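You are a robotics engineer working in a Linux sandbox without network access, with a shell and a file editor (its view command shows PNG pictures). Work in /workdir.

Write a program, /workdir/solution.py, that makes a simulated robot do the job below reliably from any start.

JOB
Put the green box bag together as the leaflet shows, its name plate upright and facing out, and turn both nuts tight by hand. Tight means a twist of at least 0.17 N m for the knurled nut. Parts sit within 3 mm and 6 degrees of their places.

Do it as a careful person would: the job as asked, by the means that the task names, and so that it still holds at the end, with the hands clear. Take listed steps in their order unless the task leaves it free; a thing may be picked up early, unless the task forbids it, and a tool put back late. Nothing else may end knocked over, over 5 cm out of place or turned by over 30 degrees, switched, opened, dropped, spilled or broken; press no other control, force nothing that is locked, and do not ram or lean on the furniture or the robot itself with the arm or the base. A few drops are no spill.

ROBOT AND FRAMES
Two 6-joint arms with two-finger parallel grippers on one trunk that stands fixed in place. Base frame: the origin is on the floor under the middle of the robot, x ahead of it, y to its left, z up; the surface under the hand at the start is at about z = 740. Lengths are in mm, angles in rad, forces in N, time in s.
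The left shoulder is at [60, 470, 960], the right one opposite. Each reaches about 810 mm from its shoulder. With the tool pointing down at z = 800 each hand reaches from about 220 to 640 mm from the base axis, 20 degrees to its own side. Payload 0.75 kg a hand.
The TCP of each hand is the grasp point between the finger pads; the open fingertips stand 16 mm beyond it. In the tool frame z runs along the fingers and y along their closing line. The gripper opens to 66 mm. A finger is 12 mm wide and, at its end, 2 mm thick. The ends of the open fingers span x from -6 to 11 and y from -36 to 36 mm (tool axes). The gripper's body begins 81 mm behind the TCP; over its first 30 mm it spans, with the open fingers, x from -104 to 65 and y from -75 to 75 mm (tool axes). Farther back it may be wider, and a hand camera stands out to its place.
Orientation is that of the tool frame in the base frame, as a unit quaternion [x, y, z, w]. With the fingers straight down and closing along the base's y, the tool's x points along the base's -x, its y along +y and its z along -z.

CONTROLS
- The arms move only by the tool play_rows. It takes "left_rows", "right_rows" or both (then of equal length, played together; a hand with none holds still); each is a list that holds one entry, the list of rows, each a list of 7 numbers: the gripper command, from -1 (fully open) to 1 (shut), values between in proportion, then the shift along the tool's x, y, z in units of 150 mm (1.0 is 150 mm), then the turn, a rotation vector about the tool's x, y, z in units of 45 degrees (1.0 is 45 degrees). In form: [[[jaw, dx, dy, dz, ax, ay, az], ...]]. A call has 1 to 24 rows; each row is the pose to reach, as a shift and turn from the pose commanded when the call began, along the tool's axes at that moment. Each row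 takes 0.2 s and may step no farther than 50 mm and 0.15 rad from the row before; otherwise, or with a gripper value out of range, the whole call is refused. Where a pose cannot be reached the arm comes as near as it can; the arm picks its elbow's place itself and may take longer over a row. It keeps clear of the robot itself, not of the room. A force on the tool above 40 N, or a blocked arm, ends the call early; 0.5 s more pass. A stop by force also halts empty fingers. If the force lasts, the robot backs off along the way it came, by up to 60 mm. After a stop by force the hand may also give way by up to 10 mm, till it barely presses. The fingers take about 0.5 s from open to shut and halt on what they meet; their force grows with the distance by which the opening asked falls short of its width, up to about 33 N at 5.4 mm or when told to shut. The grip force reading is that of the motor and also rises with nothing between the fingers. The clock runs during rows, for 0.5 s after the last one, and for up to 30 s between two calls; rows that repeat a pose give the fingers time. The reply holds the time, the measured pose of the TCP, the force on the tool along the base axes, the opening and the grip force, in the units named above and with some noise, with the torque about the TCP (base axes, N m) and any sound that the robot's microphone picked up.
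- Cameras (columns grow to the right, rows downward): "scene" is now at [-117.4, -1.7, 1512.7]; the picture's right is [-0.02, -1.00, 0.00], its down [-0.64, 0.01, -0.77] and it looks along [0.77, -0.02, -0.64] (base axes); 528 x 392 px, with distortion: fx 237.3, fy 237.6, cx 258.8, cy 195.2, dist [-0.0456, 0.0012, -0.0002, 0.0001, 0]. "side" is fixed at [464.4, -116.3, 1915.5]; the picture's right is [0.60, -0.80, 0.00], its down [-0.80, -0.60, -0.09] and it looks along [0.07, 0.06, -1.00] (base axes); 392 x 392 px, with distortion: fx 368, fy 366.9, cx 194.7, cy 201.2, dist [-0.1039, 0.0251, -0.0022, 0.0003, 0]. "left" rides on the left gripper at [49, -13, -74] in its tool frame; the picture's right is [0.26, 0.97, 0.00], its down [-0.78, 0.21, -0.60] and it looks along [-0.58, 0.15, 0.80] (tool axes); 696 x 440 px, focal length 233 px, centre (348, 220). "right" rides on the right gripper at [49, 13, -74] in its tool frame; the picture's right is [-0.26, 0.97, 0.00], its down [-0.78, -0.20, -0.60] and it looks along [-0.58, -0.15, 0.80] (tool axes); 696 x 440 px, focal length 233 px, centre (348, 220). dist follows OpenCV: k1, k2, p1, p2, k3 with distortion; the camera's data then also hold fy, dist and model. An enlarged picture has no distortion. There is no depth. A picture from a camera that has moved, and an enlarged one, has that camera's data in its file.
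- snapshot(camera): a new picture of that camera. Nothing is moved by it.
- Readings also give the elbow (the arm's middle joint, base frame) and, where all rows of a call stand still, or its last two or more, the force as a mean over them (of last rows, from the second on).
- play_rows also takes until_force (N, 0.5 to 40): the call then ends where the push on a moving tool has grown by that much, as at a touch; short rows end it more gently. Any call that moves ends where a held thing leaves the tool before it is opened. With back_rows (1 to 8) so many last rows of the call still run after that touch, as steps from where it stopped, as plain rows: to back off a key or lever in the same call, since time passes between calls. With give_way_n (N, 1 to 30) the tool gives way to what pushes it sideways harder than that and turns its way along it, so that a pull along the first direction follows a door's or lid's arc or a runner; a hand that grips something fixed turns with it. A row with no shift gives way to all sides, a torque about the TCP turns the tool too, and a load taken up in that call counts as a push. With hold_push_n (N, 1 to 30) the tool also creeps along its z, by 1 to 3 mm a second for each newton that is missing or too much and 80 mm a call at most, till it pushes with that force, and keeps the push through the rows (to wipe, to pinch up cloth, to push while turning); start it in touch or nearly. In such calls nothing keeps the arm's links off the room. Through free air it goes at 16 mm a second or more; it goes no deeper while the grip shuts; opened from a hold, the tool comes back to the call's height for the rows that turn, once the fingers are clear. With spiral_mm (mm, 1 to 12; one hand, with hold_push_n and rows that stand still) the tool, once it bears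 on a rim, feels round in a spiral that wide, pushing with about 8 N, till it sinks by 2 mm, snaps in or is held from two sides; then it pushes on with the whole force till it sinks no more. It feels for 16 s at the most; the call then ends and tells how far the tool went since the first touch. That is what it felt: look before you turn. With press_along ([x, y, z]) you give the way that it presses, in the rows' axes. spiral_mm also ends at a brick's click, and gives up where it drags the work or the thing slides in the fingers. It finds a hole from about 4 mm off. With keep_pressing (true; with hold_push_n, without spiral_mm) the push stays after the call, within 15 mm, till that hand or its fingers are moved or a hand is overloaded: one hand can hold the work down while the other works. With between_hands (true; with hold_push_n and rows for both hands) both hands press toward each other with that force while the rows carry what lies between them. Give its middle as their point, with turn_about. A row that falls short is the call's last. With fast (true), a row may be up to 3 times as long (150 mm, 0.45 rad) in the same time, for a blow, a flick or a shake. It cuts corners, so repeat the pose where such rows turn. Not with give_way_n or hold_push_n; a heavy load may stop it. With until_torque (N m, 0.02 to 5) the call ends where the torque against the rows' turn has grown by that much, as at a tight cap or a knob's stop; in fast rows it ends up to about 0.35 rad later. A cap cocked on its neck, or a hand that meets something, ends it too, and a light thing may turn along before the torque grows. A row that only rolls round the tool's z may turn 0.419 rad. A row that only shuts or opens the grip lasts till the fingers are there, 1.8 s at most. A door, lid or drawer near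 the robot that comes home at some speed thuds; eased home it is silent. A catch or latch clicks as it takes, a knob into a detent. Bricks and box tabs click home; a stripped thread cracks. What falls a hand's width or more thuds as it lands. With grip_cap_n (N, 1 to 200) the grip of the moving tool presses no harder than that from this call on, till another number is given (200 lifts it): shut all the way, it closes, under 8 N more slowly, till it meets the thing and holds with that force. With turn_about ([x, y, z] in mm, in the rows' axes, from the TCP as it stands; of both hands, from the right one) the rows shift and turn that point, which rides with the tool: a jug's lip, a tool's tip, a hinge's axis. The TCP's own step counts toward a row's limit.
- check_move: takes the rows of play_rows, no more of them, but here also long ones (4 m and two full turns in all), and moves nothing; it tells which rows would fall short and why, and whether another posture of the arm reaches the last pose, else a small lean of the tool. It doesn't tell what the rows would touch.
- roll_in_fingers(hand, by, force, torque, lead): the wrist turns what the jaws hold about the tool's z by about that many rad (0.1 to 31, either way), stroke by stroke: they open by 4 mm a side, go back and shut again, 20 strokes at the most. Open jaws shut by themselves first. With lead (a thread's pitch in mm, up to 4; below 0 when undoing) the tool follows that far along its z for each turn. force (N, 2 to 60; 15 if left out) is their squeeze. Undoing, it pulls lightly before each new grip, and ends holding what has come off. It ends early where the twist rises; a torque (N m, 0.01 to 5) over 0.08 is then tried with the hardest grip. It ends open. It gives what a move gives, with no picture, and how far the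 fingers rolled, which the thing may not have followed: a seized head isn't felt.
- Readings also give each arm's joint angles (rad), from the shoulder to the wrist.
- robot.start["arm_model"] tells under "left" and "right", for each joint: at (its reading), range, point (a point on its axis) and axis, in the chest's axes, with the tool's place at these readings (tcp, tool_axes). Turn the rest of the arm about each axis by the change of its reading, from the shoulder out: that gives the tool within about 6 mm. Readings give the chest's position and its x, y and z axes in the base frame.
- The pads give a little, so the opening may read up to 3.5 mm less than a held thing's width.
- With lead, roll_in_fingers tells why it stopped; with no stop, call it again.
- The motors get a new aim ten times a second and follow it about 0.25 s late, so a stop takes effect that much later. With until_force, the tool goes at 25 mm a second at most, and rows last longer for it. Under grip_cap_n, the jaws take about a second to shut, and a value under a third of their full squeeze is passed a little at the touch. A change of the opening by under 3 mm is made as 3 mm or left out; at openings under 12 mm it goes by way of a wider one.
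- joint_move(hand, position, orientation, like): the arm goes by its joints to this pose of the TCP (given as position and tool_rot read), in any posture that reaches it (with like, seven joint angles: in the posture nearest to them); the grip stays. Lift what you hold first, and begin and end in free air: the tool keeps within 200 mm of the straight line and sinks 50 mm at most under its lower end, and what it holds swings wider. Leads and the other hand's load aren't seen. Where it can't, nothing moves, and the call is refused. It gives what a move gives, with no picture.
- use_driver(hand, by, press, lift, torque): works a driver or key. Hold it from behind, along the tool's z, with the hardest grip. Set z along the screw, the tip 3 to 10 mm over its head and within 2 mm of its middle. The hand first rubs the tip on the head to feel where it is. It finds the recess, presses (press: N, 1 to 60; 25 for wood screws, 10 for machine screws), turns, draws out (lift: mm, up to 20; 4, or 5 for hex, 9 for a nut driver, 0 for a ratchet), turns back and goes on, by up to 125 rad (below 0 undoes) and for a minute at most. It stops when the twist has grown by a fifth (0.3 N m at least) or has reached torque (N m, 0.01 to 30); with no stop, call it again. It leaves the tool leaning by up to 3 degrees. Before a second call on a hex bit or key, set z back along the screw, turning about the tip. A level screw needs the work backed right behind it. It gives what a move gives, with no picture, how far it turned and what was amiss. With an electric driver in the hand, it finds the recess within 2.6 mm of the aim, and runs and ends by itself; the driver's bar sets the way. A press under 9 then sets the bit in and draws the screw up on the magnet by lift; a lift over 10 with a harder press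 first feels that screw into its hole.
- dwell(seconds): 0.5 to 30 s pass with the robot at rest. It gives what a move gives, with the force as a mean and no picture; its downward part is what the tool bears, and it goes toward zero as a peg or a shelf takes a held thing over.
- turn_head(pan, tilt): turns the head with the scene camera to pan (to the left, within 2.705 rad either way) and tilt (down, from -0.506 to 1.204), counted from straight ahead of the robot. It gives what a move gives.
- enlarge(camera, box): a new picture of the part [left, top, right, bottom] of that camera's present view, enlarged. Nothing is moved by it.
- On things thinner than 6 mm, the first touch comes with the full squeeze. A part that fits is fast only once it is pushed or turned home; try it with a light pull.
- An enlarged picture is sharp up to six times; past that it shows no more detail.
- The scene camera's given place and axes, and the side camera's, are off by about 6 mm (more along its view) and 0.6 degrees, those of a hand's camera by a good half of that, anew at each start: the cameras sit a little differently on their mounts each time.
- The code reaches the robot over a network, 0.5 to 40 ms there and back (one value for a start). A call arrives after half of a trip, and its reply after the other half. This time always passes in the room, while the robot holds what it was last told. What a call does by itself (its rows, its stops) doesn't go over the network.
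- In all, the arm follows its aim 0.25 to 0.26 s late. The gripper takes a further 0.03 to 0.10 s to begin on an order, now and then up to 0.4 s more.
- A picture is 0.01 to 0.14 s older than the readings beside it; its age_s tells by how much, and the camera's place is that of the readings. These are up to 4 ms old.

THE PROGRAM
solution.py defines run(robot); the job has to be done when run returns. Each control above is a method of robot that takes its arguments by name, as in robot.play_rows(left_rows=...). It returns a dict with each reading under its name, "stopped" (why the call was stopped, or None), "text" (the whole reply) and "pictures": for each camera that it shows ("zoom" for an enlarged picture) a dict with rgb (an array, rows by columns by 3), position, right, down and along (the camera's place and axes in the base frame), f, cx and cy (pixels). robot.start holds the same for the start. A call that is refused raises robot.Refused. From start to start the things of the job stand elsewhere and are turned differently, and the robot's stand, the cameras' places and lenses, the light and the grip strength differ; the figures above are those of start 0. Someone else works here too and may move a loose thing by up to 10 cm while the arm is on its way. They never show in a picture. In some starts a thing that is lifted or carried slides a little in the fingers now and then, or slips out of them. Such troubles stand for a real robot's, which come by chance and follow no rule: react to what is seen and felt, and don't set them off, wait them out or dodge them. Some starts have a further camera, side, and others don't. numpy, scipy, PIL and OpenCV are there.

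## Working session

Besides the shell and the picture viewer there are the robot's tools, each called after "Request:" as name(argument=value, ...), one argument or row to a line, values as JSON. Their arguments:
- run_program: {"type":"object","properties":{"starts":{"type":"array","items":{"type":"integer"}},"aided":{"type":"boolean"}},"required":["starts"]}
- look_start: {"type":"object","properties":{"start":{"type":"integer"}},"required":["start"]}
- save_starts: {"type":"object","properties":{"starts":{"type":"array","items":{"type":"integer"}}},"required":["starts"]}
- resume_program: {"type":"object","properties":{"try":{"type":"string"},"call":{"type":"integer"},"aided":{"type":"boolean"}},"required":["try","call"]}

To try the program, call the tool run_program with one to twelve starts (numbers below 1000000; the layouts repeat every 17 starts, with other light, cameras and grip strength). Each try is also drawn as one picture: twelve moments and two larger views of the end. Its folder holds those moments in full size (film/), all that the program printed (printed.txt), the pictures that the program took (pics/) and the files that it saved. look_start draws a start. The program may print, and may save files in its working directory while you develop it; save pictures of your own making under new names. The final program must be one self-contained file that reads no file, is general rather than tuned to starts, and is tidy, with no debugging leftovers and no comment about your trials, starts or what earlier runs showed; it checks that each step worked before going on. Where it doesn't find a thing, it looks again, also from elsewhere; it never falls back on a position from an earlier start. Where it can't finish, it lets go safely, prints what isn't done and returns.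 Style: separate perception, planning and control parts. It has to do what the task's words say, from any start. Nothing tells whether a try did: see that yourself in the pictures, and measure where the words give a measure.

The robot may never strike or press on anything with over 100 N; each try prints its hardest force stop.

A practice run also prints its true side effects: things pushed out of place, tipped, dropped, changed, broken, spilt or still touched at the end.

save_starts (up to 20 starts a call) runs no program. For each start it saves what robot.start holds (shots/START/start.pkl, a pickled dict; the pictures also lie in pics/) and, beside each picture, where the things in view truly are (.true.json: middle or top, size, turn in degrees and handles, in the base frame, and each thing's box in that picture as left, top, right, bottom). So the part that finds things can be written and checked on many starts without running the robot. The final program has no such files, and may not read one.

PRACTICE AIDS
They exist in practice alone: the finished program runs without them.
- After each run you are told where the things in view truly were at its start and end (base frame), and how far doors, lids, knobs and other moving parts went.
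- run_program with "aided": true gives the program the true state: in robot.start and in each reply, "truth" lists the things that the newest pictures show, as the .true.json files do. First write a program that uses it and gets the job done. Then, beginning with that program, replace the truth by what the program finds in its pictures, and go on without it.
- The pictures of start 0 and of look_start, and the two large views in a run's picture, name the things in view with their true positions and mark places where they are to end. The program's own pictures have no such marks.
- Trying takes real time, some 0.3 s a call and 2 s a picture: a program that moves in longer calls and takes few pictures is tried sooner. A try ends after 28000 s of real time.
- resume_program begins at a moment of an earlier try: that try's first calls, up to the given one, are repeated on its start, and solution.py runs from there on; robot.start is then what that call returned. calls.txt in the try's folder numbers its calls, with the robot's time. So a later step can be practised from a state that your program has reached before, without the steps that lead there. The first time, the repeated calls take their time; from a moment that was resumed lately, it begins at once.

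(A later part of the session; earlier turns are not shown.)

```bash
cd /workdir && cat src/a_geometry.py src/b_shapes.py src/c_parts.py src/d_robot.py
```

```text
from functools import lru_cache

import numpy as np
import cv2
from scipy.spatial import ConvexHull
from scipy.spatial.transform import Rotation

# =============================================================================
# Geometry: poses are 4 x 4 matrices, lengths in mm, angles in rad
# =============================================================================

DEG = np.pi / 180
UP = np.array([0.0, 0.0, 1.0])


def turn(vector):
    return cv2.Rodrigues(np.asarray(vector, float))[0]


def rot_x(angle):
    return turn([angle, 0, 0])


def rot_y(angle):
    return turn([0, angle, 0])


def rot_z(angle):
    return turn([0, 0, angle])


def turn_vector(matrix):
    return Rotation.from_matrix(matrix).as_rotvec()


def pose(place=(0, 0, 0), axes=None):
    result = np.eye(4)
    result[:3, 3] = place
    if axes is not None:
        result[:3, :3] = axes
    return result


def shift(x=0.0, y=0.0, z=0.0):
    return pose((x, y, z))


def raised(a, by):
    return shift(z=by) @ a


def inverse(a):
    return pose(-a[:3, :3].T @ a[:3, 3], a[:3, :3].T)


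def apply(a, points):
    return np.asarray(points, float) @ a[:3, :3].T + a[:3, 3]


def nudged(a, step):
    """The pose after a shift step[:3] and a turn step[3:] about its own origin, both in base axes."""
    return pose(a[:3, 3] + step[:3], turn(step[3:]) @ a[:3, :3])


def step_between(a, b):
    """The step that nudges a into b."""
    return np.r_[b[:3, 3] - a[:3, 3], turn_vector(b[:3, :3] @ a[:3, :3].T)]


def yaw_of(a):
    return np.arctan2(a[1, 0], a[0, 0])


def wrapped(angle, period=2 * np.pi):
    return (angle + period / 2) % period - period / 2


def norm(vectors):
    return np.linalg.norm(vectors, axis=-1)


def unit(vectors):
    return vectors / (norm(vectors)[..., None] + 1e-12)


def skew(v):
    return np.array([[0, -v[2], v[1]], [v[2], 0, -v[0]], [-v[1], v[0], 0]])


# =============================================================================
# Models: shapes made of convex pieces, and their edges
# =============================================================================

# Typical colour, and whether faces that look up are reliably the brighter ones.
MATERIALS = {
    "table": ((185, 172, 160), False), "green": ((42, 78, 52), True), "red": ((135, 24, 32), True),
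    "brass": ((160, 112, 38), False), "tan": ((165, 122, 80), True), "steel": ((105, 120, 125), True),
    "glass": ((175, 170, 165), False), "amber": ((165, 78, 28), False), "black": ((30, 28, 28), False),
    "hole": ((70, 50, 25), False),
}
MATERIAL = {name: i for i, name in enumerate(MATERIALS)}


def tone(rgb):
    """Two log colour ratios and the log brightness: differences in them don't depend on the light."""
    r, g, b = np.moveaxis(np.log(np.maximum(np.asarray(rgb, np.float32), 0) + 8), -1, 0)
    return np.stack([r - g, g - b, (r + g + b) / 3], -1)


TONES = tone([colour for colour, _ in MATERIALS.values()])
MATTE = np.array([matte for _, matte in MATERIALS.values()])


def box(xs, ys, zs):
    return np.array([(x, y, z) for x in xs for y in ys for z in zs], float)


def rounded_box(xs, ys, zs, radius):
    arc = np.linspace(0, np.pi / 2, 5)
    ball = np.array([(np.cos(a) * np.cos(b), np.sin(a) * np.cos(b), np.sin(b)) for a in arc for b in arc[:-1]]
                    + [(0, 0, 1)])
    low, high = np.min([xs, ys, zs], 1), np.max([xs, ys, zs], 1)
    core = (high - low) / 2 - radius
    return np.vstack([(low + high) / 2 + sign * (core + radius * ball) for sign in box(*[(-1, 1)] * 3)])


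def circle(x, y, z, radius, sides=32):
    a = np.arange(sides) * 2 * np.pi / sides
    return np.c_[x + radius * np.cos(a), y + radius * np.sin(a), np.full(sides, z)]


def lathe(x, y, profile, sides=32):
    return np.vstack([circle(x, y, z, radius, sides) for radius, z in profile])


def mirrored(points, x=1, y=1):
    return points * np.array([x, y, 1])


def meets_box(eye, rays, low, high):
    t1, t2 = (low - eye) / rays, (high - eye) / rays
    return np.maximum(np.minimum(t1, t2).max(1), 0) < np.maximum(t1, t2).min(1)


class Shape:
    """pieces: (material, points) of convex pieces. marks: (material, other material, loop, face normal) of
    outlines on a flat face, running anticlockwise round the first material. trust tells which points on the
    edges are modelled well enough to measure by."""

    def __init__(self, pieces, marks=(), grain=2.0, trust=None):
        self.points = np.vstack([p for _, p in pieces] + [m[2] for m in marks])
        self.materials = [MATERIAL[m] for m, _ in pieces]
        self.low, self.high = self.points.min(0), self.points.max(0)
        self.planes, self.bounds, self.corners = [], [], []
        edges, first = [], 0
        for piece, (material, points) in enumerate(pieces):
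            hull = ConvexHull(points)
            self.planes.append(hull.equations[np.unique(hull.equations.round(4), axis=0, return_index=True)[1]])
            self.bounds.append((points.min(0), points.max(0)))
            self.corners.append(points[hull.vertices])
            for face, corners in enumerate(hull.simplices):
                for k, other in enumerate(hull.neighbors[face]):
                    a, b = hull.equations[face, :3], hull.equations[other, :3]
                    if other > face and a @ b < 0.9999:
                        edges.append((*(np.delete(corners, k) + first), *a, *b, MATERIAL[material], -1, piece))
            first += len(points)
        for material, other, loop, normal in marks:
            for k in range(len(loop)):
                edges.append((first + k, first + (k + 1) % len(loop), *normal, *normal,
                              MATERIAL[material], MATERIAL[other], -1))
            first += len(loop)
        self._cut(np.array(edges), grain)
        self.cloud = self.at[np.unique((self.at / 3.5).round(), axis=0, return_index=True)[1]]
        self.trusted = np.ones(len(self.at), bool) if trust is None else trust(self.at)

    def _cut(self, edges, grain):
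        """Cuts the edges into short bits and leaves out those where two pieces join."""
        ends = edges[:, :2].astype(int)
        lengths = norm(self.points[ends[:, 1]] - self.points[ends[:, 0]])
        counts = np.ceil(lengths / grain).astype(int)
        index = np.repeat(np.arange(len(edges)), counts)
        share = np.concatenate([(np.arange(n) + 0.5) / n for n in counts])
        a, b = self.points[ends[index, 0]], self.points[ends[index, 1]]
        at, n1, n2 = a + share[:, None] * (b - a), edges[index, 2:5], edges[index, 5:8]
        beside = unit(n2 - n1 * np.sum(n1 * n2, 1)[:, None]), unit(n1 - n2 * np.sum(n1 * n2, 1)[:, None])
        free = ~(self.contains(at + 0.2 * n2 - 0.05 * beside[1]) | self.contains(at + 0.2 * n1 - 0.05 * beside[0]))
        index = index[free]
        self.at, self.along, self.n1, self.n2 = at[free], unit(b - a)[free], n1[free], n2[free]
        self.length = (lengths / counts)[index]
        self.inner, self.outer, self.piece = edges[index, 8:].astype(int).T
        self.sharp = np.sum(self.n1 * self.n2, 1) < 0.8

    def contains(self, points):
        inside = np.zeros(len(points), bool)
        for planes, (low, high) in zip(self.planes, self.bounds):
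            near = np.flatnonzero(((points > low) & (points < high)).all(1))
            inside[near] |= (points[near] @ planes[:, :3].T + planes[:, 3]).max(1) < 0
        return inside

    def distance(self, points, within=40.0):
        """How far the nearest of the points is from the shape (a little short of that near its corners)."""
        least = within
        for planes, (low, high) in zip(self.planes, self.bounds):
            near = points[((points > low - least) & (points < high + least)).all(1)]
            if len(near):
                least = min(least, (near @ planes[:, :3].T + planes[:, 3]).max(1).min())
        return least

    def cast(self, eye, rays, skip=-1):
        """Where eye + t * ray first meets the shape, but for each ray's piece to skip: t, material and normal."""
        first, material, normal = np.full(len(rays), np.inf), np.zeros(len(rays), int), np.zeros((len(rays), 3))
        rays = np.where(np.abs(rays) < 1e-9, 1e-9, rays)
        if not meets_box(eye, rays, self.low, self.high).any():
            return first, material, normal
        for piece, (planes, bounds, stuff) in enumerate(zip(self.planes, self.bounds, self.materials)):
            near = np.flatnonzero(meets_box(eye, rays, *bounds) & (skip != piece))
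            if not len(near):
                continue
            rate = rays[near] @ planes[:, :3].T
            t = -(planes[:, :3] @ eye + planes[:, 3]) / np.where(np.abs(rate) < 1e-9, 1e-9, rate)
            entries = np.where(rate <= -1e-9, t, -np.inf)
            enter, leave = entries.max(1), np.where(rate > -1e-9, t, np.inf).min(1)
            hit = (enter < leave) & (enter > 0) & (enter < first[near])
            first[near[hit]], material[near[hit]] = enter[hit], stuff
            normal[near[hit]] = planes[entries[hit].argmax(1), :3]
        return first, material, normal

    def edges_seen_from(self, eye):
        """Bits of outline, crease and mark that face the eye; with each the normal of its nearer face, the way
        across it that leads off that face, and whether it is outline."""
        view = unit(eye - self.at)
        c1, c2 = np.sum(self.n1 * view, 1), np.sum(self.n2 * view, 1)
        outline = c1 * c2 < 0
        mark = self.outer >= 0
        index = np.flatnonzero((outline | ((np.minimum(c1, c2) > 0.08) & (self.sharp | mark))) & self.trusted)
        swap = (c2 > c1)[index, None]
        near, far = np.where(swap, self.n2[index], self.n1[index]), np.where(swap, self.n1[index], self.n2[index])
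        off = np.cross(self.along[index], near)
        off *= np.where(mark[index] | (np.sum(off * far, 1) > 0), 1, -1)[:, None]
        across = unit(np.cross(self.along[index], view[index]))
        across *= np.sign(np.sum(across * off, 1))[:, None]
        return index, near, far, across, outline[index]


# =============================================================================
# Models: the parts. x runs along a part, -y is its front, and the origin is the middle of its underside
# =============================================================================

TABLE = 740.0
BAG_TOP, STUD_X, STUD_TOP = 105.0, 95.0, 134.0
BOTH = (1, -1)


def rib(inner, outer, ys, bottom, top, tip, taper):
    """One side of a groove; its top slopes away from the groove."""
    return np.vstack([box((inner, outer), ys, (bottom, top - taper)),
                      box((outer + np.sign(inner - outer) * tip, outer), ys, (top,))])


def walls(material, outside, cavity_x, cavity_y, floor):
    """An open box with the given outside, as five convex pieces."""
    ends, sides = outside.copy(), outside.copy()
    ends[:, 0] = np.where(outside[:, 0] < 0, cavity_x, outside[:, 0])
    sides[:, 0] = np.sign(outside[:, 0]) * cavity_x
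    sides[:, 1] = np.where(outside[:, 1] < 0, cavity_y, outside[:, 1])
    pieces = [mirrored(ends, x=s) for s in BOTH] + [mirrored(sides, y=s) for s in BOTH]
    return [(material, p) for p in pieces + [box((-cavity_x, cavity_x), (-cavity_y, cavity_y), (0, floor))]]


def stud_holes(z, radius):
    return [("hole", "brass", circle(s * STUD_X, 0, z, radius, 24), UP) for s in BOTH]


def bag_shape():
    pieces = walls("green", rounded_box((-110, 110), (-36, 36), (0, BAG_TOP), 4.9), 79.9, 31, 9)
    pieces.append(("brass", box((-29, 29), (-44, -36), (66.9, 70.4))))
    for s in BOTH:
        pieces += [("brass", lathe(s * STUD_X, 0, [(2.95, BAG_TOP), (2.95, STUD_TOP - 1), (2, STUD_TOP)], 24)),
                   ("brass", box((s * 25.6, s * 29), (-44, -36), (70.4, 102.7))),
                   ("brass", box((s * 21.6, s * 25.6), (-44, -41.3), (70.4, 99.8)))]
    return Shape(pieces, trust=lambda p: p[:, 2] > 12)


@lru_cache(None)
def lining_shape(width=61):
    """A grip across the lining squashes it to a smaller width."""
    pieces = walls("tan", box((-79.5, 79.5), (-30.5, 30.5), (0, 96)), 76.5, 27.5, 3)
    pieces += [("tan", rib(x + k * 2.9, x + k * 6, (s * 24.5, s * 27.5), 3, 94.6, 1.15, 4.7))
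               for x in (33.85, -33.85) for k in BOTH for s in BOTH]
    return Shape([(material, points * [1, width / 61, 1]) for material, points in pieces],
                 trust=lambda p: (p[:, 2] > 70) | (np.abs(p[:, 0]) > 79) | (np.abs(p[:, 1]) > width / 2 - 0.5))


def divider_shape():
    return Shape([("red", box((-27.1, 27.1), (-2.4, 2.4), (0, 90)))]
                 + [("red", rib(k * 3, k * 6.2, (s * 2.4, s * 5.6), 0, 90, 1.1, 4.3)) for k in BOTH for s in BOTH])


def mirror_shape():
    glass = np.array([(-26.2, -2.45, 4.7), (26.2, -2.45, 4.7), (26.2, -2.45, 83.3), (-26.2, -2.45, 83.3)])
    return Shape([("steel", box((-30.9, 30.9), (-2.45, 2.45), (0, 88)))],
                 [("glass", "steel", mirrored(glass, s, s), (0, -s, 0)) for s in BOTH])


def plate_shape():
    return Shape([("brass", box((-25, 25), (-1.75, 1.75), (0, 32)))], grain=1)


def rim_shape():
    return Shape([("brass", box((s * 72.5, s * 112), (-44, 44), (0, 6))) for s in BOTH]
                 + [("brass", box((-72.5, 72.5), (s * 25.05, s * 44), (0, 6))) for s in BOTH], stud_holes(6, 3.9))


def handle_shape():
    b = np.arange(16) * np.pi / 8
    rings = [np.c_[(63.2 + 6.84 * np.cos(b)) * np.cos(a), 6.84 * np.sin(b), 3.3 + (62.8 + 6.84 * np.cos(b)) * np.sin(a)]
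             for a in np.linspace(0, np.pi, 17)[1:-1]]
    return Shape([("brass", box((s * 51.2, s * 109), (-12.9, 12.9), (0, 5.5))) for s in BOTH]
                 + [("brass", lathe(s * 62.7, 0, [(8.2, 5.5), (8.2, 15)], 16)) for s in BOTH]
                 + [("amber", np.vstack(pair)) for pair in zip(rings, rings[1:])], stud_holes(5.5, 3.8),
                 trust=lambda p: (p[:, 2] > 20) | ((p[:, 2] < 6) & (np.hypot(np.abs(p[:, 0]) - 62.7, p[:, 1]) > 9)))


def washer_shape():
    return Shape([("red", lathe(0, 0, [(11.5, 0), (12.5, 1), (12.5, 7), (11.5, 8)], 48))],
                 [("red", "red", circle(0, 0, 8, 4.2, 24), UP)], grain=1)


def nut_shape():
    dome = [(12.3 * np.cos(a), 12.2 + 10.5 * np.sin(a)) for a in np.linspace(0.15, 1.45, 9)]
    return Shape([("brass", lathe(0, 0, [(12.5, 0), (12.5, 12)] + dome, 48))], grain=1)


HOLDER_SLOTS = {"divider 1": -101.0, "divider 2": -34.0, "mirror": 38.0, "plate": 106.0}


def holder_shape():
    clips = [("tan", box((x + k * apart - 5, x + k * apart + 5), (s * 3, s * 9), (6, top)))
             for x, apart, top in zip(HOLDER_SLOTS.values(), (17, 17, 20, 15), (24, 24, 24, 16))
             for k in BOTH for s in BOTH]
    return Shape([("tan", box((-135, 135), (-22, 22), (0, 6)))] + clips, trust=lambda p: np.abs(p[:, 1]) > 10)


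def rest_shape():
    return Shape([("tan", box((s * 74, s * 86), (-50, 50), (0, 14))) for s in BOTH]
                 + [("tan", box((-74, 74), (-6, 6), (0, 4)))])


class Pinch:
    """Two opposite faces to hold a part by. point lies between the pads, which close along across and come in
    along inward; steady: good enough to fit the part with; soft: the faces give under a squeeze."""

    def __init__(self, point, across, width, inward=(0, 0, -1), cost=0.0, steady=True, soft=False):
        y, z = np.asarray(across, float), np.asarray(inward, float)
        self.frame = pose(point, np.c_[np.cross(y, z), y, z])
        self.width, self.cost, self.steady, self.soft = width, cost, steady, soft


class Kind:
    """A kind of part. alike: the poses in which it looks and fits the same. tumbles: the other ways it may lie."""

    def __init__(self, shape, pinches=(), alike=(np.eye(4),), tumbles=(), is_round=False):
        self.shape, self.pinches, self.alike, self.is_round = shape, pinches, alike, is_round
        self.rests = [shift(z=-(shape.points @ axes[2]).min()) @ pose(axes=axes) for axes in (np.eye(3), *tumbles)]


def half_turn(axis, z=0.0):
    return shift(z=z) @ pose(axes=turn(np.pi * np.asarray(axis))) @ shift(z=-z)


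def round_pinches(z):
    return [Pinch((0, 0, z), rot_z(a) @ Y, 25) for a in np.arange(12) * 15 * DEG]


def edge_pinches(z, width):
    return [Pinch((0, 0, z), X, width, cost=4)]


X, Y = np.eye(3)[:2]
REVERSIBLE = (np.eye(4), half_turn(UP))
FALLEN = (rot_x(90 * DEG), rot_x(-90 * DEG))
KINDS = {
    "bag": Kind(bag_shape(), [Pinch((s * STUD_X, 0, 92), X, 30) for s in BOTH]),
    "lining": Kind(lining_shape(), [Pinch((0, 0, 86), Y, 61, soft=True)]
                   + [Pinch((s * 78, 0, 78), X, 3, cost=2, steady=False) for s in BOTH]
                   + [Pinch((0, s * 29, 78), Y, 3, cost=1, steady=False) for s in BOTH], REVERSIBLE, FALLEN),
    "divider": Kind(divider_shape(), [Pinch((0, 0, 80), Y, 12)] + edge_pinches(80, 54.2), REVERSIBLE, FALLEN[:1]),
    "mirror": Kind(mirror_shape(), [Pinch((0, 0, 78), Y, 4.9)] + edge_pinches(78, 61.8), REVERSIBLE, FALLEN[:1]),
    "plate": Kind(plate_shape(), [Pinch((0, 0, 27), Y, 3.5)] + edge_pinches(26, 50), tumbles=FALLEN),
    "rim": Kind(rim_shape(), [Pinch((0, s * 34.5, 5.5), Y, 19) for s in BOTH]
                + [Pinch((s * 92.2, 0, 5.5), X, 39.5, cost=2, steady=False) for s in BOTH], REVERSIBLE),
    "handle": Kind(handle_shape(), [Pinch((0, 0, 67), rot_x(a * DEG) @ Y, 13.7, rot_x(a * DEG) @ -UP,
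                                          (a / 15) ** 2, a == 0) for a in range(-45, 46, 5)], REVERSIBLE),
    "washer": Kind(washer_shape(), round_pinches(6.5), is_round=True),
    "nut": Kind(nut_shape(), round_pinches(7.5), is_round=True),
    "holder": Kind(holder_shape()),
    "rest": Kind(rest_shape()),
}

# What the two stands carry at first, and where.
STOCK = {"holder": {name: shift(x, 0, 6) for name, x in HOLDER_SLOTS.items()}, "rest": {"rim": shift(z=14)}}

# Where each part sits in the bag, in the leaflet's order.
SEATS = {
    "lining": shift(z=9),
    "divider 1": pose((-33.85, 0, 12), rot_z(90 * DEG)), "divider 2": pose((33.85, 0, 12), rot_z(90 * DEG)),
    "mirror": shift(z=12), "plate": shift(0, -38.6, 70.4), "rim": shift(z=105), "handle": shift(z=111),
    "washer 1": shift(-STUD_X, 0, 116.5), "washer 2": shift(STUD_X, 0, 116.5),
    "nut 1": shift(-STUD_X, 0, 124.5), "nut 2": shift(STUD_X, 0, 124.5),
}
THINGS = ("bag", "holder", "rest", *SEATS)



class Fit:
    """How a part goes in. entry: how far above its seat it begins to engage. hosts: what it slides into.
    snug: along which of its x and y it has next to no play. bias: where to aim beside the seat, along y.
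    last: the way that it slides by itself, because the fingers don't fit into the bag beside it."""

    def __init__(self, entry, hosts=("bag",), snug=(0, 0), bias=0.0, last=0.0):
        self.entry, self.hosts, self.snug, self.bias, self.last = entry, hosts, np.array([*snug, 0]), bias, last


FITS = {"lining": Fit(96, snug=(1, 1), last=19), "divider": Fit(93, ("lining",), (1, 0)),
        "mirror": Fit(90, ("divider 1", "divider 2"), (1, 0)), "plate": Fit(32.3, snug=(1, 0), bias=0.8, last=15),
        "rim": Fit(29), "handle": Fit(23), "washer": Fit(17.5), "nut": Fit(9.5)}


def fit_of(name):
    return FITS[name.split()[0]]


def kind_of(name):
    return KINDS[name.split()[0]]


# =============================================================================
# Models: the robot
# =============================================================================

HANDS = ("left", "right")
SIDE = {"left": 1, "right": -1}
SHOULDER = {hand: np.array([60.0, 470.0 * side, 960.0]) for hand, side in SIDE.items()}
UPPER_ARM, FOREARM, TOOL_LENGTH = np.array([59.55, 0.0, 300.0]), 300.0, 199.8
JOINT_LOW = np.array([-3.0, -1.75, 0.40, -2.6, 0.35, -2.95])
JOINT_HIGH = np.array([3.0, 1.15, 3.00, 2.6, 2.15, 2.95])
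WIDEST = 66.0
PAD = np.array([3.5, 0.0, 11.0])

FINGER_TIP = np.vstack([box((-1.44, 8.45), (0, 1.47), (15.9,)), box((-21.2, 19.95), (5.38, 25.26), (-40,))])
FINGER_ROOT = np.vstack([FINGER_TIP[4:], box((-24, 29), (7, 32), (-56, -81))])
FINGERS = [Shape([("black", mirrored(p, y=s)) for p in (FINGER_TIP, FINGER_ROOT)], grain=4) for s in BOTH]
OPEN_FINGERS = Shape([("black", mirrored(FINGER_TIP + Y * WIDEST / 2, y=s)) for s in BOTH],
                     grain=1, trust=lambda p: p[:, 2] > -30)
HAND_BODY = Shape([("black", box(*sides)) for sides in (
    ((-34, 34), (-76, 76), (-135, -75)), ((30, 66), (-27, 27), (-105, -65)),
    ((-104, -30), (-30, 30), (-155, -100)), ((-40, 40), (-40, 40), (-230, -135)))], grain=8)
LINK = Shape([("black", box((-32, 32), (-38, 38), (0, 300)))], grain=10)
BASE_PLATE = Shape([("black", box((-150, 180), (-700, 700), (TABLE, 833)))], grain=8)


def other(hand):
    return "left" if hand == "right" else "right"


def links(hand, q):
    """The frames of the six joints (each before its link), their axes, and the tool's pose."""
    frames, axes, now = [], [], pose(SHOULDER[hand])
    offsets = (0, 0, 0), UPPER_ARM, (0, 0, FOREARM), (0, 0, 0), (0, 0, 0), (0, 0, TOOL_LENGTH)
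    for angle, rolls, offset in zip(q, (1, 0, 0, 1, 0, 1), offsets):
        axis = np.array([0.0, 1 - rolls, -SIDE[hand] * rolls])
        now = now @ pose(axes=turn(axis * angle))
        frames.append(now)
        axes.append(now[:3, :3] @ axis)
        now = now @ pose(offset)
    return np.array(frames), np.array(axes), now


def forward(hand, q):
    return links(hand, q)[2]


def jacobian(hand, q, point=None):
    """How a point riding on the tool (the TCP if none) shifts and turns with the joints."""
    frames, axes, tool = links(hand, q)
    return np.vstack([np.cross(axes, (tool[:3, 3] if point is None else point) - frames[:, :3, 3]).T, axes.T])


def weight_on_joints(hand, q):
    """Roughly the torque (N m) of the arm's own weight on each joint."""
    frames, axes, tool = links(hand, q)
    at = frames[:, :3, 3]
    masses = (1, 0.3 * at[1] + 0.7 * at[2], 0.8), (2, (at[2] + at[3]) / 2, 0.75), (5, (at[4] + tool[:3, 3]) / 2, 0.9)
    return sum(np.sum(axes * np.cross(place - at, -0.0098 * mass * UP), 1) * (np.arange(6) <= last)
               for last, place, mass in masses)


def backward(hand, tool):
    """Joint angles for a pose, with the elbow up and the wrist bent down."""
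    spin = -SIDE[hand]
    wrist = tool[:3, 3] - TOOL_LENGTH * tool[:3, 2] - SHOULDER[hand]
    upper, crook = norm(UPPER_ARM), np.arctan2(UPPER_ARM[0], UPPER_ARM[2])
    bend = np.arccos(np.clip((wrist @ wrist - upper ** 2 - FOREARM ** 2) / (2 * upper * FOREARM), -1, 0.998))
    waist = np.arctan2(wrist[1], wrist[0])
    lift = (np.arctan2(np.hypot(*wrist[:2]), wrist[2]) - crook
            - np.arctan2(FOREARM * np.sin(bend), upper + FOREARM * np.cos(bend)))
    m = (rot_z(waist) @ rot_y(lift + bend + crook)).T @ tool[:3, :3]
    return np.array([spin * waist, lift, bend + crook, spin * np.arctan2(m[1, 2], m[0, 2]),
                     np.arccos(np.clip(m[2, 2], -1, 1)), spin * np.arctan2(m[2, 1], -m[2, 0])])


def room_in_joints(q):
    """How far the nearest joint is from the end of its easy range; below zero the pose is out of reach."""
    return np.minimum(q - JOINT_LOW, JOINT_HIGH - q).min()


def pointing_down(yaw=0.0, lean=0.0):
    """Tool axes with the camera facing along yaw, and the wrist leaning back to the camera's side."""
    return rot_z(yaw) @ rot_y(np.pi - lean)


def camera_mount(hand):
    """The hand camera's pose in the tool frame, as built."""
    side = SIDE[hand]
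    axes = np.array([[0.256 * side, 0.967, 0], [-0.776, 0.2055 * side, -0.596], [-0.576, 0.153 * side, 0.803]]).T
    return pose((48.3, -12.75 * side, -73.8), Rotation.from_matrix(axes).as_matrix())


def finger_bodies(tool, gap):
    return [(finger, tool @ shift(y=s * gap / 2)) for finger, s in zip(FINGERS, BOTH)]


def arm_bodies(hand, q, tool):
    frames = links(hand, q)[0]
    return [(HAND_BODY, tool), (LINK, frames[2]), (LINK, frames[1] @ pose(axes=rot_y(11 * DEG)))]
```

```bash
cd /workdir && cat src/e_edges.py src/f_world.py
```

```text
# =============================================================================
# Perception: the edges of a known shape in a picture
# =============================================================================

class Picture:
    """A picture without distortion, from the named camera."""

    def __init__(self, camera, data):
        rgb = np.ascontiguousarray(data["rgb"][..., :3])
        self.camera = camera + " camera"
        self.f, self.centre = float(data["f"]), np.array([data["cx"], data["cy"]], float) - 0.5
        if "dist" in data:
            lens = np.array([[self.f, 0, self.centre[0]], [0, data["fy"], self.centre[1]], [0, 0, 1]])
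            plain = np.array([[self.f, 0, self.centre[0]], [0, self.f, self.centre[1]], [0, 0, 1]])
            rgb = cv2.undistort(rgb, lens, np.asarray(data["dist"], float), None, plain)
        self.smooth = cv2.GaussianBlur(rgb.astype(np.float32), (0, 0), 0.7)
        self.size = np.array(rgb.shape[1::-1])
        axes = np.array([data["right"], data["down"], data["along"]], float).T
        self.given = pose(data["position"], Rotation.from_matrix(axes).as_matrix())

    def pixels(self, eye, points):
        local = apply(inverse(eye), points)
        return self.centre + self.f * local[..., :2] / np.maximum(local[..., 2:], 1.0)

    def holds(self, pixels, margin=3):
        return ((pixels > margin) & (pixels < self.size - 1 - margin)).all(-1)

    def colours(self, pixels):
        """Colours at a table (two axes) of pixels."""
        return cv2.remap(self.smooth, np.ascontiguousarray(pixels, np.float32), None, cv2.INTER_LINEAR,
                         borderMode=cv2.BORDER_REPLICATE)


def cast(bodies, origin, rays, skip=-1):
    """First hits of rays on (shape, pose) bodies, skipping pieces of the first: t, material and normal."""
    first, material, normal = np.full(len(rays), np.inf), np.zeros(len(rays), int), np.zeros((len(rays), 3))
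    for shape, place in bodies:
        t, m, n = shape.cast(apply(inverse(place), origin), rays @ place[:3, :3], skip)
        nearer, skip = t < first, -1
        first[nearer], material[nearer], normal[nearer] = t[nearer], m[nearer], n[nearer] @ place[:3, :3].T
    return first, material, normal


class Edges:
    """Sample points on those edges of the first body that a picture should show, with the change of tone across
    each, and how far each moves across itself (pixels) as the body shifts and turns."""

    def __init__(self, picture, eye, bodies, most=350):
        shape, place = bodies[0]
        origin, axes = eye[:3, 3], place[:3, :3]
        index, near, far, across, outline = shape.edges_seen_from(apply(inverse(place), origin))
        points = apply(place, shape.at[index])
        depth = (points - origin) @ eye[:3, 2]
        span = shape.length[index] * norm(np.cross(shape.along[index] @ axes.T, unit(points - origin)))
        span *= picture.f / np.maximum(depth, 1) * (picture.holds(picture.pixels(eye, points)) & (depth > 25))
        spacing = max(3.0, span.sum() / (2.5 * most))
        pick = np.flatnonzero(np.diff(np.floor(np.cumsum(span) / spacing), prepend=0) > 0)
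        index, points, depth, outline = index[pick], points[pick], depth[pick], outline[pick]
        near, far, across = near[pick] @ axes.T, far[pick] @ axes.T, across[pick] @ axes.T
        aside = across * (1.5 * depth / picture.f)[:, None]
        rays = np.vstack([points + aside, points, points - aside]) - origin
        t, material, normal = cast(bodies, origin, rays, np.tile(shape.piece[index], 3))
        hidden_by = (1 - t.reshape(3, -1)) * norm(points - origin)
        seen = (hidden_by[1] < 0.6) & (hidden_by.max(0) < 1.0 + 6 * norm(aside))
        inner = shape.inner[index]
        outer = np.where(outline, material[:len(index)], np.where(shape.outer[index] >= 0, shape.outer[index], inner))
        change = TONES[outer] - TONES[inner]
        shading = 0.5 * (np.where(outline, normal[:len(index), 2], far[:, 2]) - near[:, 2])
        change[:, 2] = np.where(inner == outer, shading * MATTE[inner], change[:, 2])
        self.picture, self.points, self.change = picture, points[seen], change[seen]
        self.same, self.scale = (inner == outer)[seen], picture.f / depth[seen]
        self.pixels = picture.pixels(eye, self.points)
        tangent = unit(picture.pixels(eye, self.points + 0.1 * shape.along[index[seen]] @ axes.T) - self.pixels)
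        self.normal = tangent[:, ::-1] * [1, -1]
        outward = picture.pixels(eye, self.points + 0.1 * across[seen]) - self.pixels
        self.normal *= np.sign(np.sum(self.normal * outward, 1))[:, None]
        flat = (self.pixels - picture.centre) / picture.f
        slope = (np.c_[self.normal, -np.sum(self.normal * flat, 1)] * self.scale[:, None]) @ eye[:3, :3].T
        self.rows = np.c_[slope, np.cross(self.points - place[:3, 3], slope)]

    def __len__(self):
        return len(self.points)

    def doubt(self, covariance):
        """How unsure (pixels) the place of each sample is."""
        return np.sqrt(np.sum(self.rows @ covariance * self.rows, 1))

    def profiles(self, reach):
        """For each sample and each offset across it (pixels): how well an edge there fits, and its exact offset."""
        offsets = np.arange(-reach - 3, reach + 4)
        line = self.pixels[:, None] + offsets[None, :, None] * self.normal[:, None]
        tangent = self.normal[:, None, ::-1] * [1, -1]
        strip = sum(self.picture.colours(line + k * tangent) for k in (-2.4, -1.2, 0, 1.2, 2.4)) / 5
        steep = norm(strip[:, 2:] - strip[:, :-2])
        before, here, after = steep[:, 1:-3], steep[:, 2:-2], steep[:, 3:-1]
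        peak = (here >= before) & (here > after)
        exact = offsets[3:-3] + peak * 0.5 * (after - before) / (np.abs(2 * here - before - after) + 1e-6)
        contrast = np.maximum(here - 2.5, 0) / (strip[:, 3:-3].mean(2) + 30)
        tones = tone(strip)
        found = (tones[:, 6:] + tones[:, 5:-1] - tones[:, :-6] - tones[:, 1:-5]) / 2
        stress = np.where(self.same[:, None], [0.0, 0.0, 1.0], [1.0, 1.0, 0.06])
        size = np.sum(self.change ** 2 * stress, 1)
        part = np.sum(found * (self.change * stress)[:, None], 2) / (size[:, None] + 1e-6)
        agree = np.where(self.same[:, None], np.clip(0.3 + part * 4, 0, 0.8), np.clip(part * 2.5, 0.03, 1))
        agree = np.where(size[:, None] < 0.03, 0.5, agree)
        return peak * agree * contrast / (contrast + 0.06) * self.picture.holds(line[:, 3:-3], 1), exact

    def search(self, covariance, pull):
        """The step that best puts the samples on edges, out of those that the covariance and the pull toward the
        expected pose allow; by rounds of random trials that close in."""
        information = np.linalg.inv(covariance)
        reach = int(np.clip(3.5 * self.doubt(covariance).max(), 8, 130))
        scores = self.profiles(reach)[0].astype(np.float32)
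        rng, mean, first_cell = np.random.default_rng(0), np.zeros(6), np.arange(len(self)) * scores.shape[1]
        covariance = covariance * 2
        for _ in range(9):
            blur = np.clip(0.25 * np.median(self.doubt(covariance)), 1.0, 8.0)
            soft = scores.copy()
            for k in range(1, min(int(2.5 * blur), reach) + 1):
                fade = np.float32(np.exp(-0.5 * (k / blur) ** 2))
                soft[:, k:] = np.maximum(soft[:, k:], fade * scores[:, :-k])
                soft[:, :-k] = np.maximum(soft[:, :-k], fade * scores[:, k:])
            soft[:, [0, -1]] = 0
            trials = rng.multivariate_normal(mean, covariance, 1500, method="eigh", check_valid="ignore")
            trials[0] = mean
            cells = np.clip(trials @ self.rows.T + reach + 0.5, 0, 2 * reach).astype(int)
            merit = 150 * soft.ravel()[cells + first_cell].mean(1)
            merit += trials @ pull - 0.5 * np.sum(trials @ information * trials, 1)
            best = trials[np.argsort(-merit)[:40]]
            mean = best[:15].mean(0)
            covariance = 0.9 * (best - mean).T @ (best - mean) / len(best) + 0.1 * covariance
        return mean

    def refine(self, covariance, pull, width):
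        """Least squares on the edges within a width (pixels) of the samples: the step, what the edges tell about
        the pose (information), and the share of the samples that lie on an edge."""
        scores, exact = self.profiles(int(3 * width) + 3)
        noise = np.hypot(0.4, 0.12 * self.scale)
        window, step = np.hypot(width, noise)[:, None], np.zeros(6)
        for _ in range(6):
            chance = scores * np.exp(-0.5 * ((exact - (self.rows @ step)[:, None]) / window) ** 2)
            target = np.sum(chance ** 3 * exact, 1) / (np.sum(chance ** 3, 1) + 1e-12)
            weight = chance.max(1) / (6 * noise ** 2)
            told = self.rows.T @ (self.rows * weight[:, None])
            step = np.linalg.solve(np.linalg.inv(covariance) + told, pull + self.rows.T @ (weight * target))
        return step, told, np.average(chance.max(1) > 0.15, weights=np.where(self.same, 0.3, 1.0))


# =============================================================================
# Perception: where everything is, and how surely
# =============================================================================

ENOUGH_EDGES = 0.55


def spread(across, up, tilt, yaw):
    """Six standard deviations of a pose, from mm and degrees."""
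    return np.array([across, across, up, tilt * DEG, tilt * DEG, yaw * DEG])


def lever(offset):
    """Carries a step over to a point that lies this far from the one it was told for."""
    result = np.eye(6)
    result[:3, 3:] = -skew(offset)
    return result


def in_axes(place):
    return np.kron(np.eye(2), place[:3, :3])


class World:
    """A Kalman filter over a tree of frames. Hands ride on arms whose errors are learnt as it goes, cameras on
    hands, and things stand on the table (None), ride on a hand or sit in the bag."""

    ARM_ERRORS = np.r_[[0.025] * 6, 5, 5, 5, 0.001, 0.0015, 0.004, 0.004]  # joint zeros, base shift, sag
    TOOL_WOBBLE = spread(0.35, 0.35, 0.12, 0.1)
    PICTURE_ERROR = spread(0.1, 0.15, 0.12, 0.08)

    def __init__(self, scene_camera):
        frames = (*HANDS, "left camera", "right camera", "scene camera", *THINGS)
        arm = len(self.ARM_ERRORS)
        self.arm_slot = {hand: slice(k * arm, (k + 1) * arm) for k, hand in enumerate(HANDS)}
        self.slot = {name: slice(2 * arm + 6 * k, 2 * arm + 6 * k + 6) for k, name in enumerate(frames)}
        self.covariance = np.diag(np.r_[self.ARM_ERRORS, self.ARM_ERRORS, np.zeros(6 * len(frames))] ** 2)
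        self.errors = {hand: np.zeros(arm) for hand in HANDS}
        self.parent, self.local, self.joints, self.gap = {}, {}, {}, {}
        self.shapes = {name: kind_of(name).shape for name in THINGS} | {hand: OPEN_FINGERS for hand in HANDS}
        self.put("scene camera", scene_camera, spread(6, 6, 0.6, 0.6))
        for hand in HANDS:
            self.put(hand, np.eye(4), self.TOOL_WOBBLE)
            self.put(hand + " camera", camera_mount(hand), spread(2.8, 2.8, 0.3, 0.3), hand)

    # --- the tree -------------------------------------------------------------------------------------------

    def put(self, name, local, doubt, parent=None):
        """Starts afresh with a frame."""
        slot = self.slot[name]
        self.parent[name], self.local[name] = parent, local
        self.covariance[slot, :] = self.covariance[:, slot] = 0
        self.covariance[slot, slot] = np.diag(doubt ** 2)

    def forget(self, name):
        self.local.pop(name, None)

    def swap(self, a, b):
        """Two like things on the table change names."""
        order = np.arange(len(self.covariance))
        order[self.slot[a]], order[self.slot[b]] = order[self.slot[b]].copy(), order[self.slot[a]].copy()
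        self.covariance = self.covariance[np.ix_(order, order)]
        self.local[a], self.local[b] = self.local[b], self.local[a]

    def things(self):
        return [name for name in THINGS if name in self.local]

    def riding_on(self, frame):
        """The things that move with a frame."""
        own = [name for name in self.things() if self.parent[name] == frame]
        return own + [name for child in own for name in self.riding_on(child)]

    def _true_joints(self, hand, q):
        errors = self.errors[hand]
        return q + errors[:6] + np.r_[0, errors[9:], 0] * weight_on_joints(hand, q)

    def _base(self, name):
        """The pose of what a frame rides on."""
        if name in HANDS:
            return pose(self.errors[name][6:9]) @ forward(name, self._true_joints(name, self.joints[name]))
        return np.eye(4) if self.parent[name] is None else self.place(self.parent[name])

    def place(self, name):
        return self._base(name) @ self.local[name]

    def relative(self, frame, name):
        return inverse(self.place(frame)) @ self.place(name)

    def joints_for(self, hand, tool):
        """What the joints read when the tool is truly at this pose."""
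        true = backward(hand, pose(-self.errors[hand][6:9]) @ tool @ inverse(self.local[hand]))
        return 2 * true - self._true_joints(hand, true)

    def tool_at(self, hand, q):
        return pose(self.errors[hand][6:9]) @ forward(hand, self._true_joints(hand, q)) @ self.local[hand]

    def _slope(self, name, point):
        """How a point riding on a frame shifts and turns with the filter's state."""
        rows = np.zeros((6, len(self.covariance)))
        while name is not None:
            rows[:, self.slot[name]] = lever(point - self.place(name)[:3, 3]) @ in_axes(self._base(name))
            if name in HANDS:
                q = self.joints[name]
                joints = jacobian(name, self._true_joints(name, q), point)
                rows[:, self.arm_slot[name]] = np.c_[joints, np.eye(6, 3), (joints * weight_on_joints(name, q))[:, 1:5]]
            name = self.parent[name]
        return rows

    def _relative_slope(self, frame, name):
        origin = self.place(name)[:3, 3]
        return self._slope(name, origin) - self._slope(frame, origin)

    def doubt(self, frame, name):
        """The covariance of a thing's pose as against a frame, in base axes."""
        rows = self._relative_slope(frame, name)
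        return rows @ self.covariance @ rows.T

    def attach(self, name, parent):
        """From now on the thing moves with another frame."""
        place, rows = self.place(name), self._relative_slope(parent, name)
        self.parent[name] = parent
        base = self._base(name)
        self.local[name] = inverse(base) @ place
        change = np.eye(len(self.covariance))
        change[self.slot[name]] = in_axes(base).T @ rows
        self.covariance = change @ self.covariance @ change.T

    def shake(self, name, doubt, about=None):
        """A thing may have moved by about this much, in the axes and round the origin of a pose (else its own)."""
        place = self.place(name)
        about = place if about is None else about
        rows = in_axes(self._base(name)).T @ lever(place[:3, 3] - about[:3, 3]) @ in_axes(about)
        self.covariance[self.slot[name], self.slot[name]] += rows * doubt ** 2 @ rows.T

    def _move(self, state):
        self.errors = {hand: self.errors[hand] + state[self.arm_slot[hand]] for hand in HANDS}
        self.local = {name: nudged(local, state[self.slot[name]]) for name, local in self.local.items()}

    def know(self, name, frame, place, doubt):
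        """Takes in that a thing is at a place, within a doubt in that place's axes, as against a frame."""
        axes = in_axes(place).T
        rows = axes @ self._relative_slope(frame, name)
        gain = self.covariance @ rows.T @ np.linalg.inv(rows @ self.covariance @ rows.T + np.diag(doubt ** 2))
        self._move(gain @ axes @ step_between(self.place(name), place))
        self.covariance -= gain @ rows @ self.covariance

    def read(self, hand, q, gap):
        """New readings. What the arm's model leaves unexplained changes as the arm moves."""
        keep = np.exp(-norm(q - self.joints.get(hand, q)) / 0.6)
        slot = self.slot[hand]
        self.joints[hand], self.gap[hand] = q, gap
        self.local[hand] = nudged(np.eye(4), keep * step_between(np.eye(4), self.local[hand]))
        self.covariance[slot, :] *= keep
        self.covariance[:, slot] *= keep
        self.covariance[slot, slot] += np.diag((1 - keep ** 2) * self.TOOL_WOBBLE ** 2)

    def snapshot(self):
        return dict(self.errors), dict(self.local), dict(self.parent), self.covariance.copy()

    def restore(self, saved):
        self.errors, self.local, self.parent = (dict(part) for part in saved[:3])
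        self.covariance = saved[3].copy()

    # --- measuring ------------------------------------------------------------------------------------------

    def bodies(self, names):
        return [(self.shapes[name], self.place(name)) for name in names]

    def in_the_way(self, camera, name):
        """All that may hide a thing from a camera, or lie behind it."""
        bodies = self.bodies([thing for thing in self.things() if thing != name]) + [(BASE_PLATE, np.eye(4))]
        for hand in HANDS:
            tool = self.place(hand)
            if name != hand:
                bodies += finger_bodies(tool, self.gap[hand])
            if camera != hand + " camera":
                bodies += arm_bodies(hand, self.joints[hand], tool)
        return bodies

    def edges(self, picture, name, extra=np.zeros(6)):
        bodies = [(self.shapes[name], nudged(self.place(name), extra))] + self.in_the_way(picture.camera, name)
        return Edges(picture, self.place(picture.camera), bodies)

    def measure(self, picture, name):
        """Fits a thing (or a hand's open fingers) to a picture, and keeps the result if enough of its edges are
        there. Returns that share, or None if too little of the thing is in view."""
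        saved, rows = self.snapshot(), self._relative_slope(picture.camera, name)
        prior = rows @ self.covariance @ rows.T + np.diag(self.PICTURE_ERROR ** 2)
        information, step = np.linalg.inv(prior), np.zeros(6)
        gain = self.covariance @ rows.T @ information
        edges = self.edges(picture, name)
        if len(edges) < 25:
            return None
        doubt = np.median(edges.doubt(prior))
        for width in [None] * (int(doubt > 0.8) + int(doubt > 8)) + [2.5, 1.5, 1.0]:
            if width is None:
                step = step + edges.search(prior, -information @ step)
            else:
                change, told, share = edges.refine(prior, -information @ step, width)
                step = step + change
            self.restore(saved)
            self._move(gain @ step)
            edges = self.edges(picture, name, step - rows @ gain @ step)
            if len(edges) < 15:
                share = 0.0
                break
        if share < ENOUGH_EDGES:
            self.restore(saved)
            return share
        rows = self._relative_slope(picture.camera, name)
        prior = rows @ self.covariance @ rows.T + np.diag(self.PICTURE_ERROR ** 2)
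        gain = self.covariance @ rows.T @ np.linalg.inv(prior)
        self.covariance -= gain @ (prior - np.linalg.inv(np.linalg.inv(prior) + told)) @ gain.T
        self.covariance = (self.covariance + self.covariance.T) / 2
        return share
```

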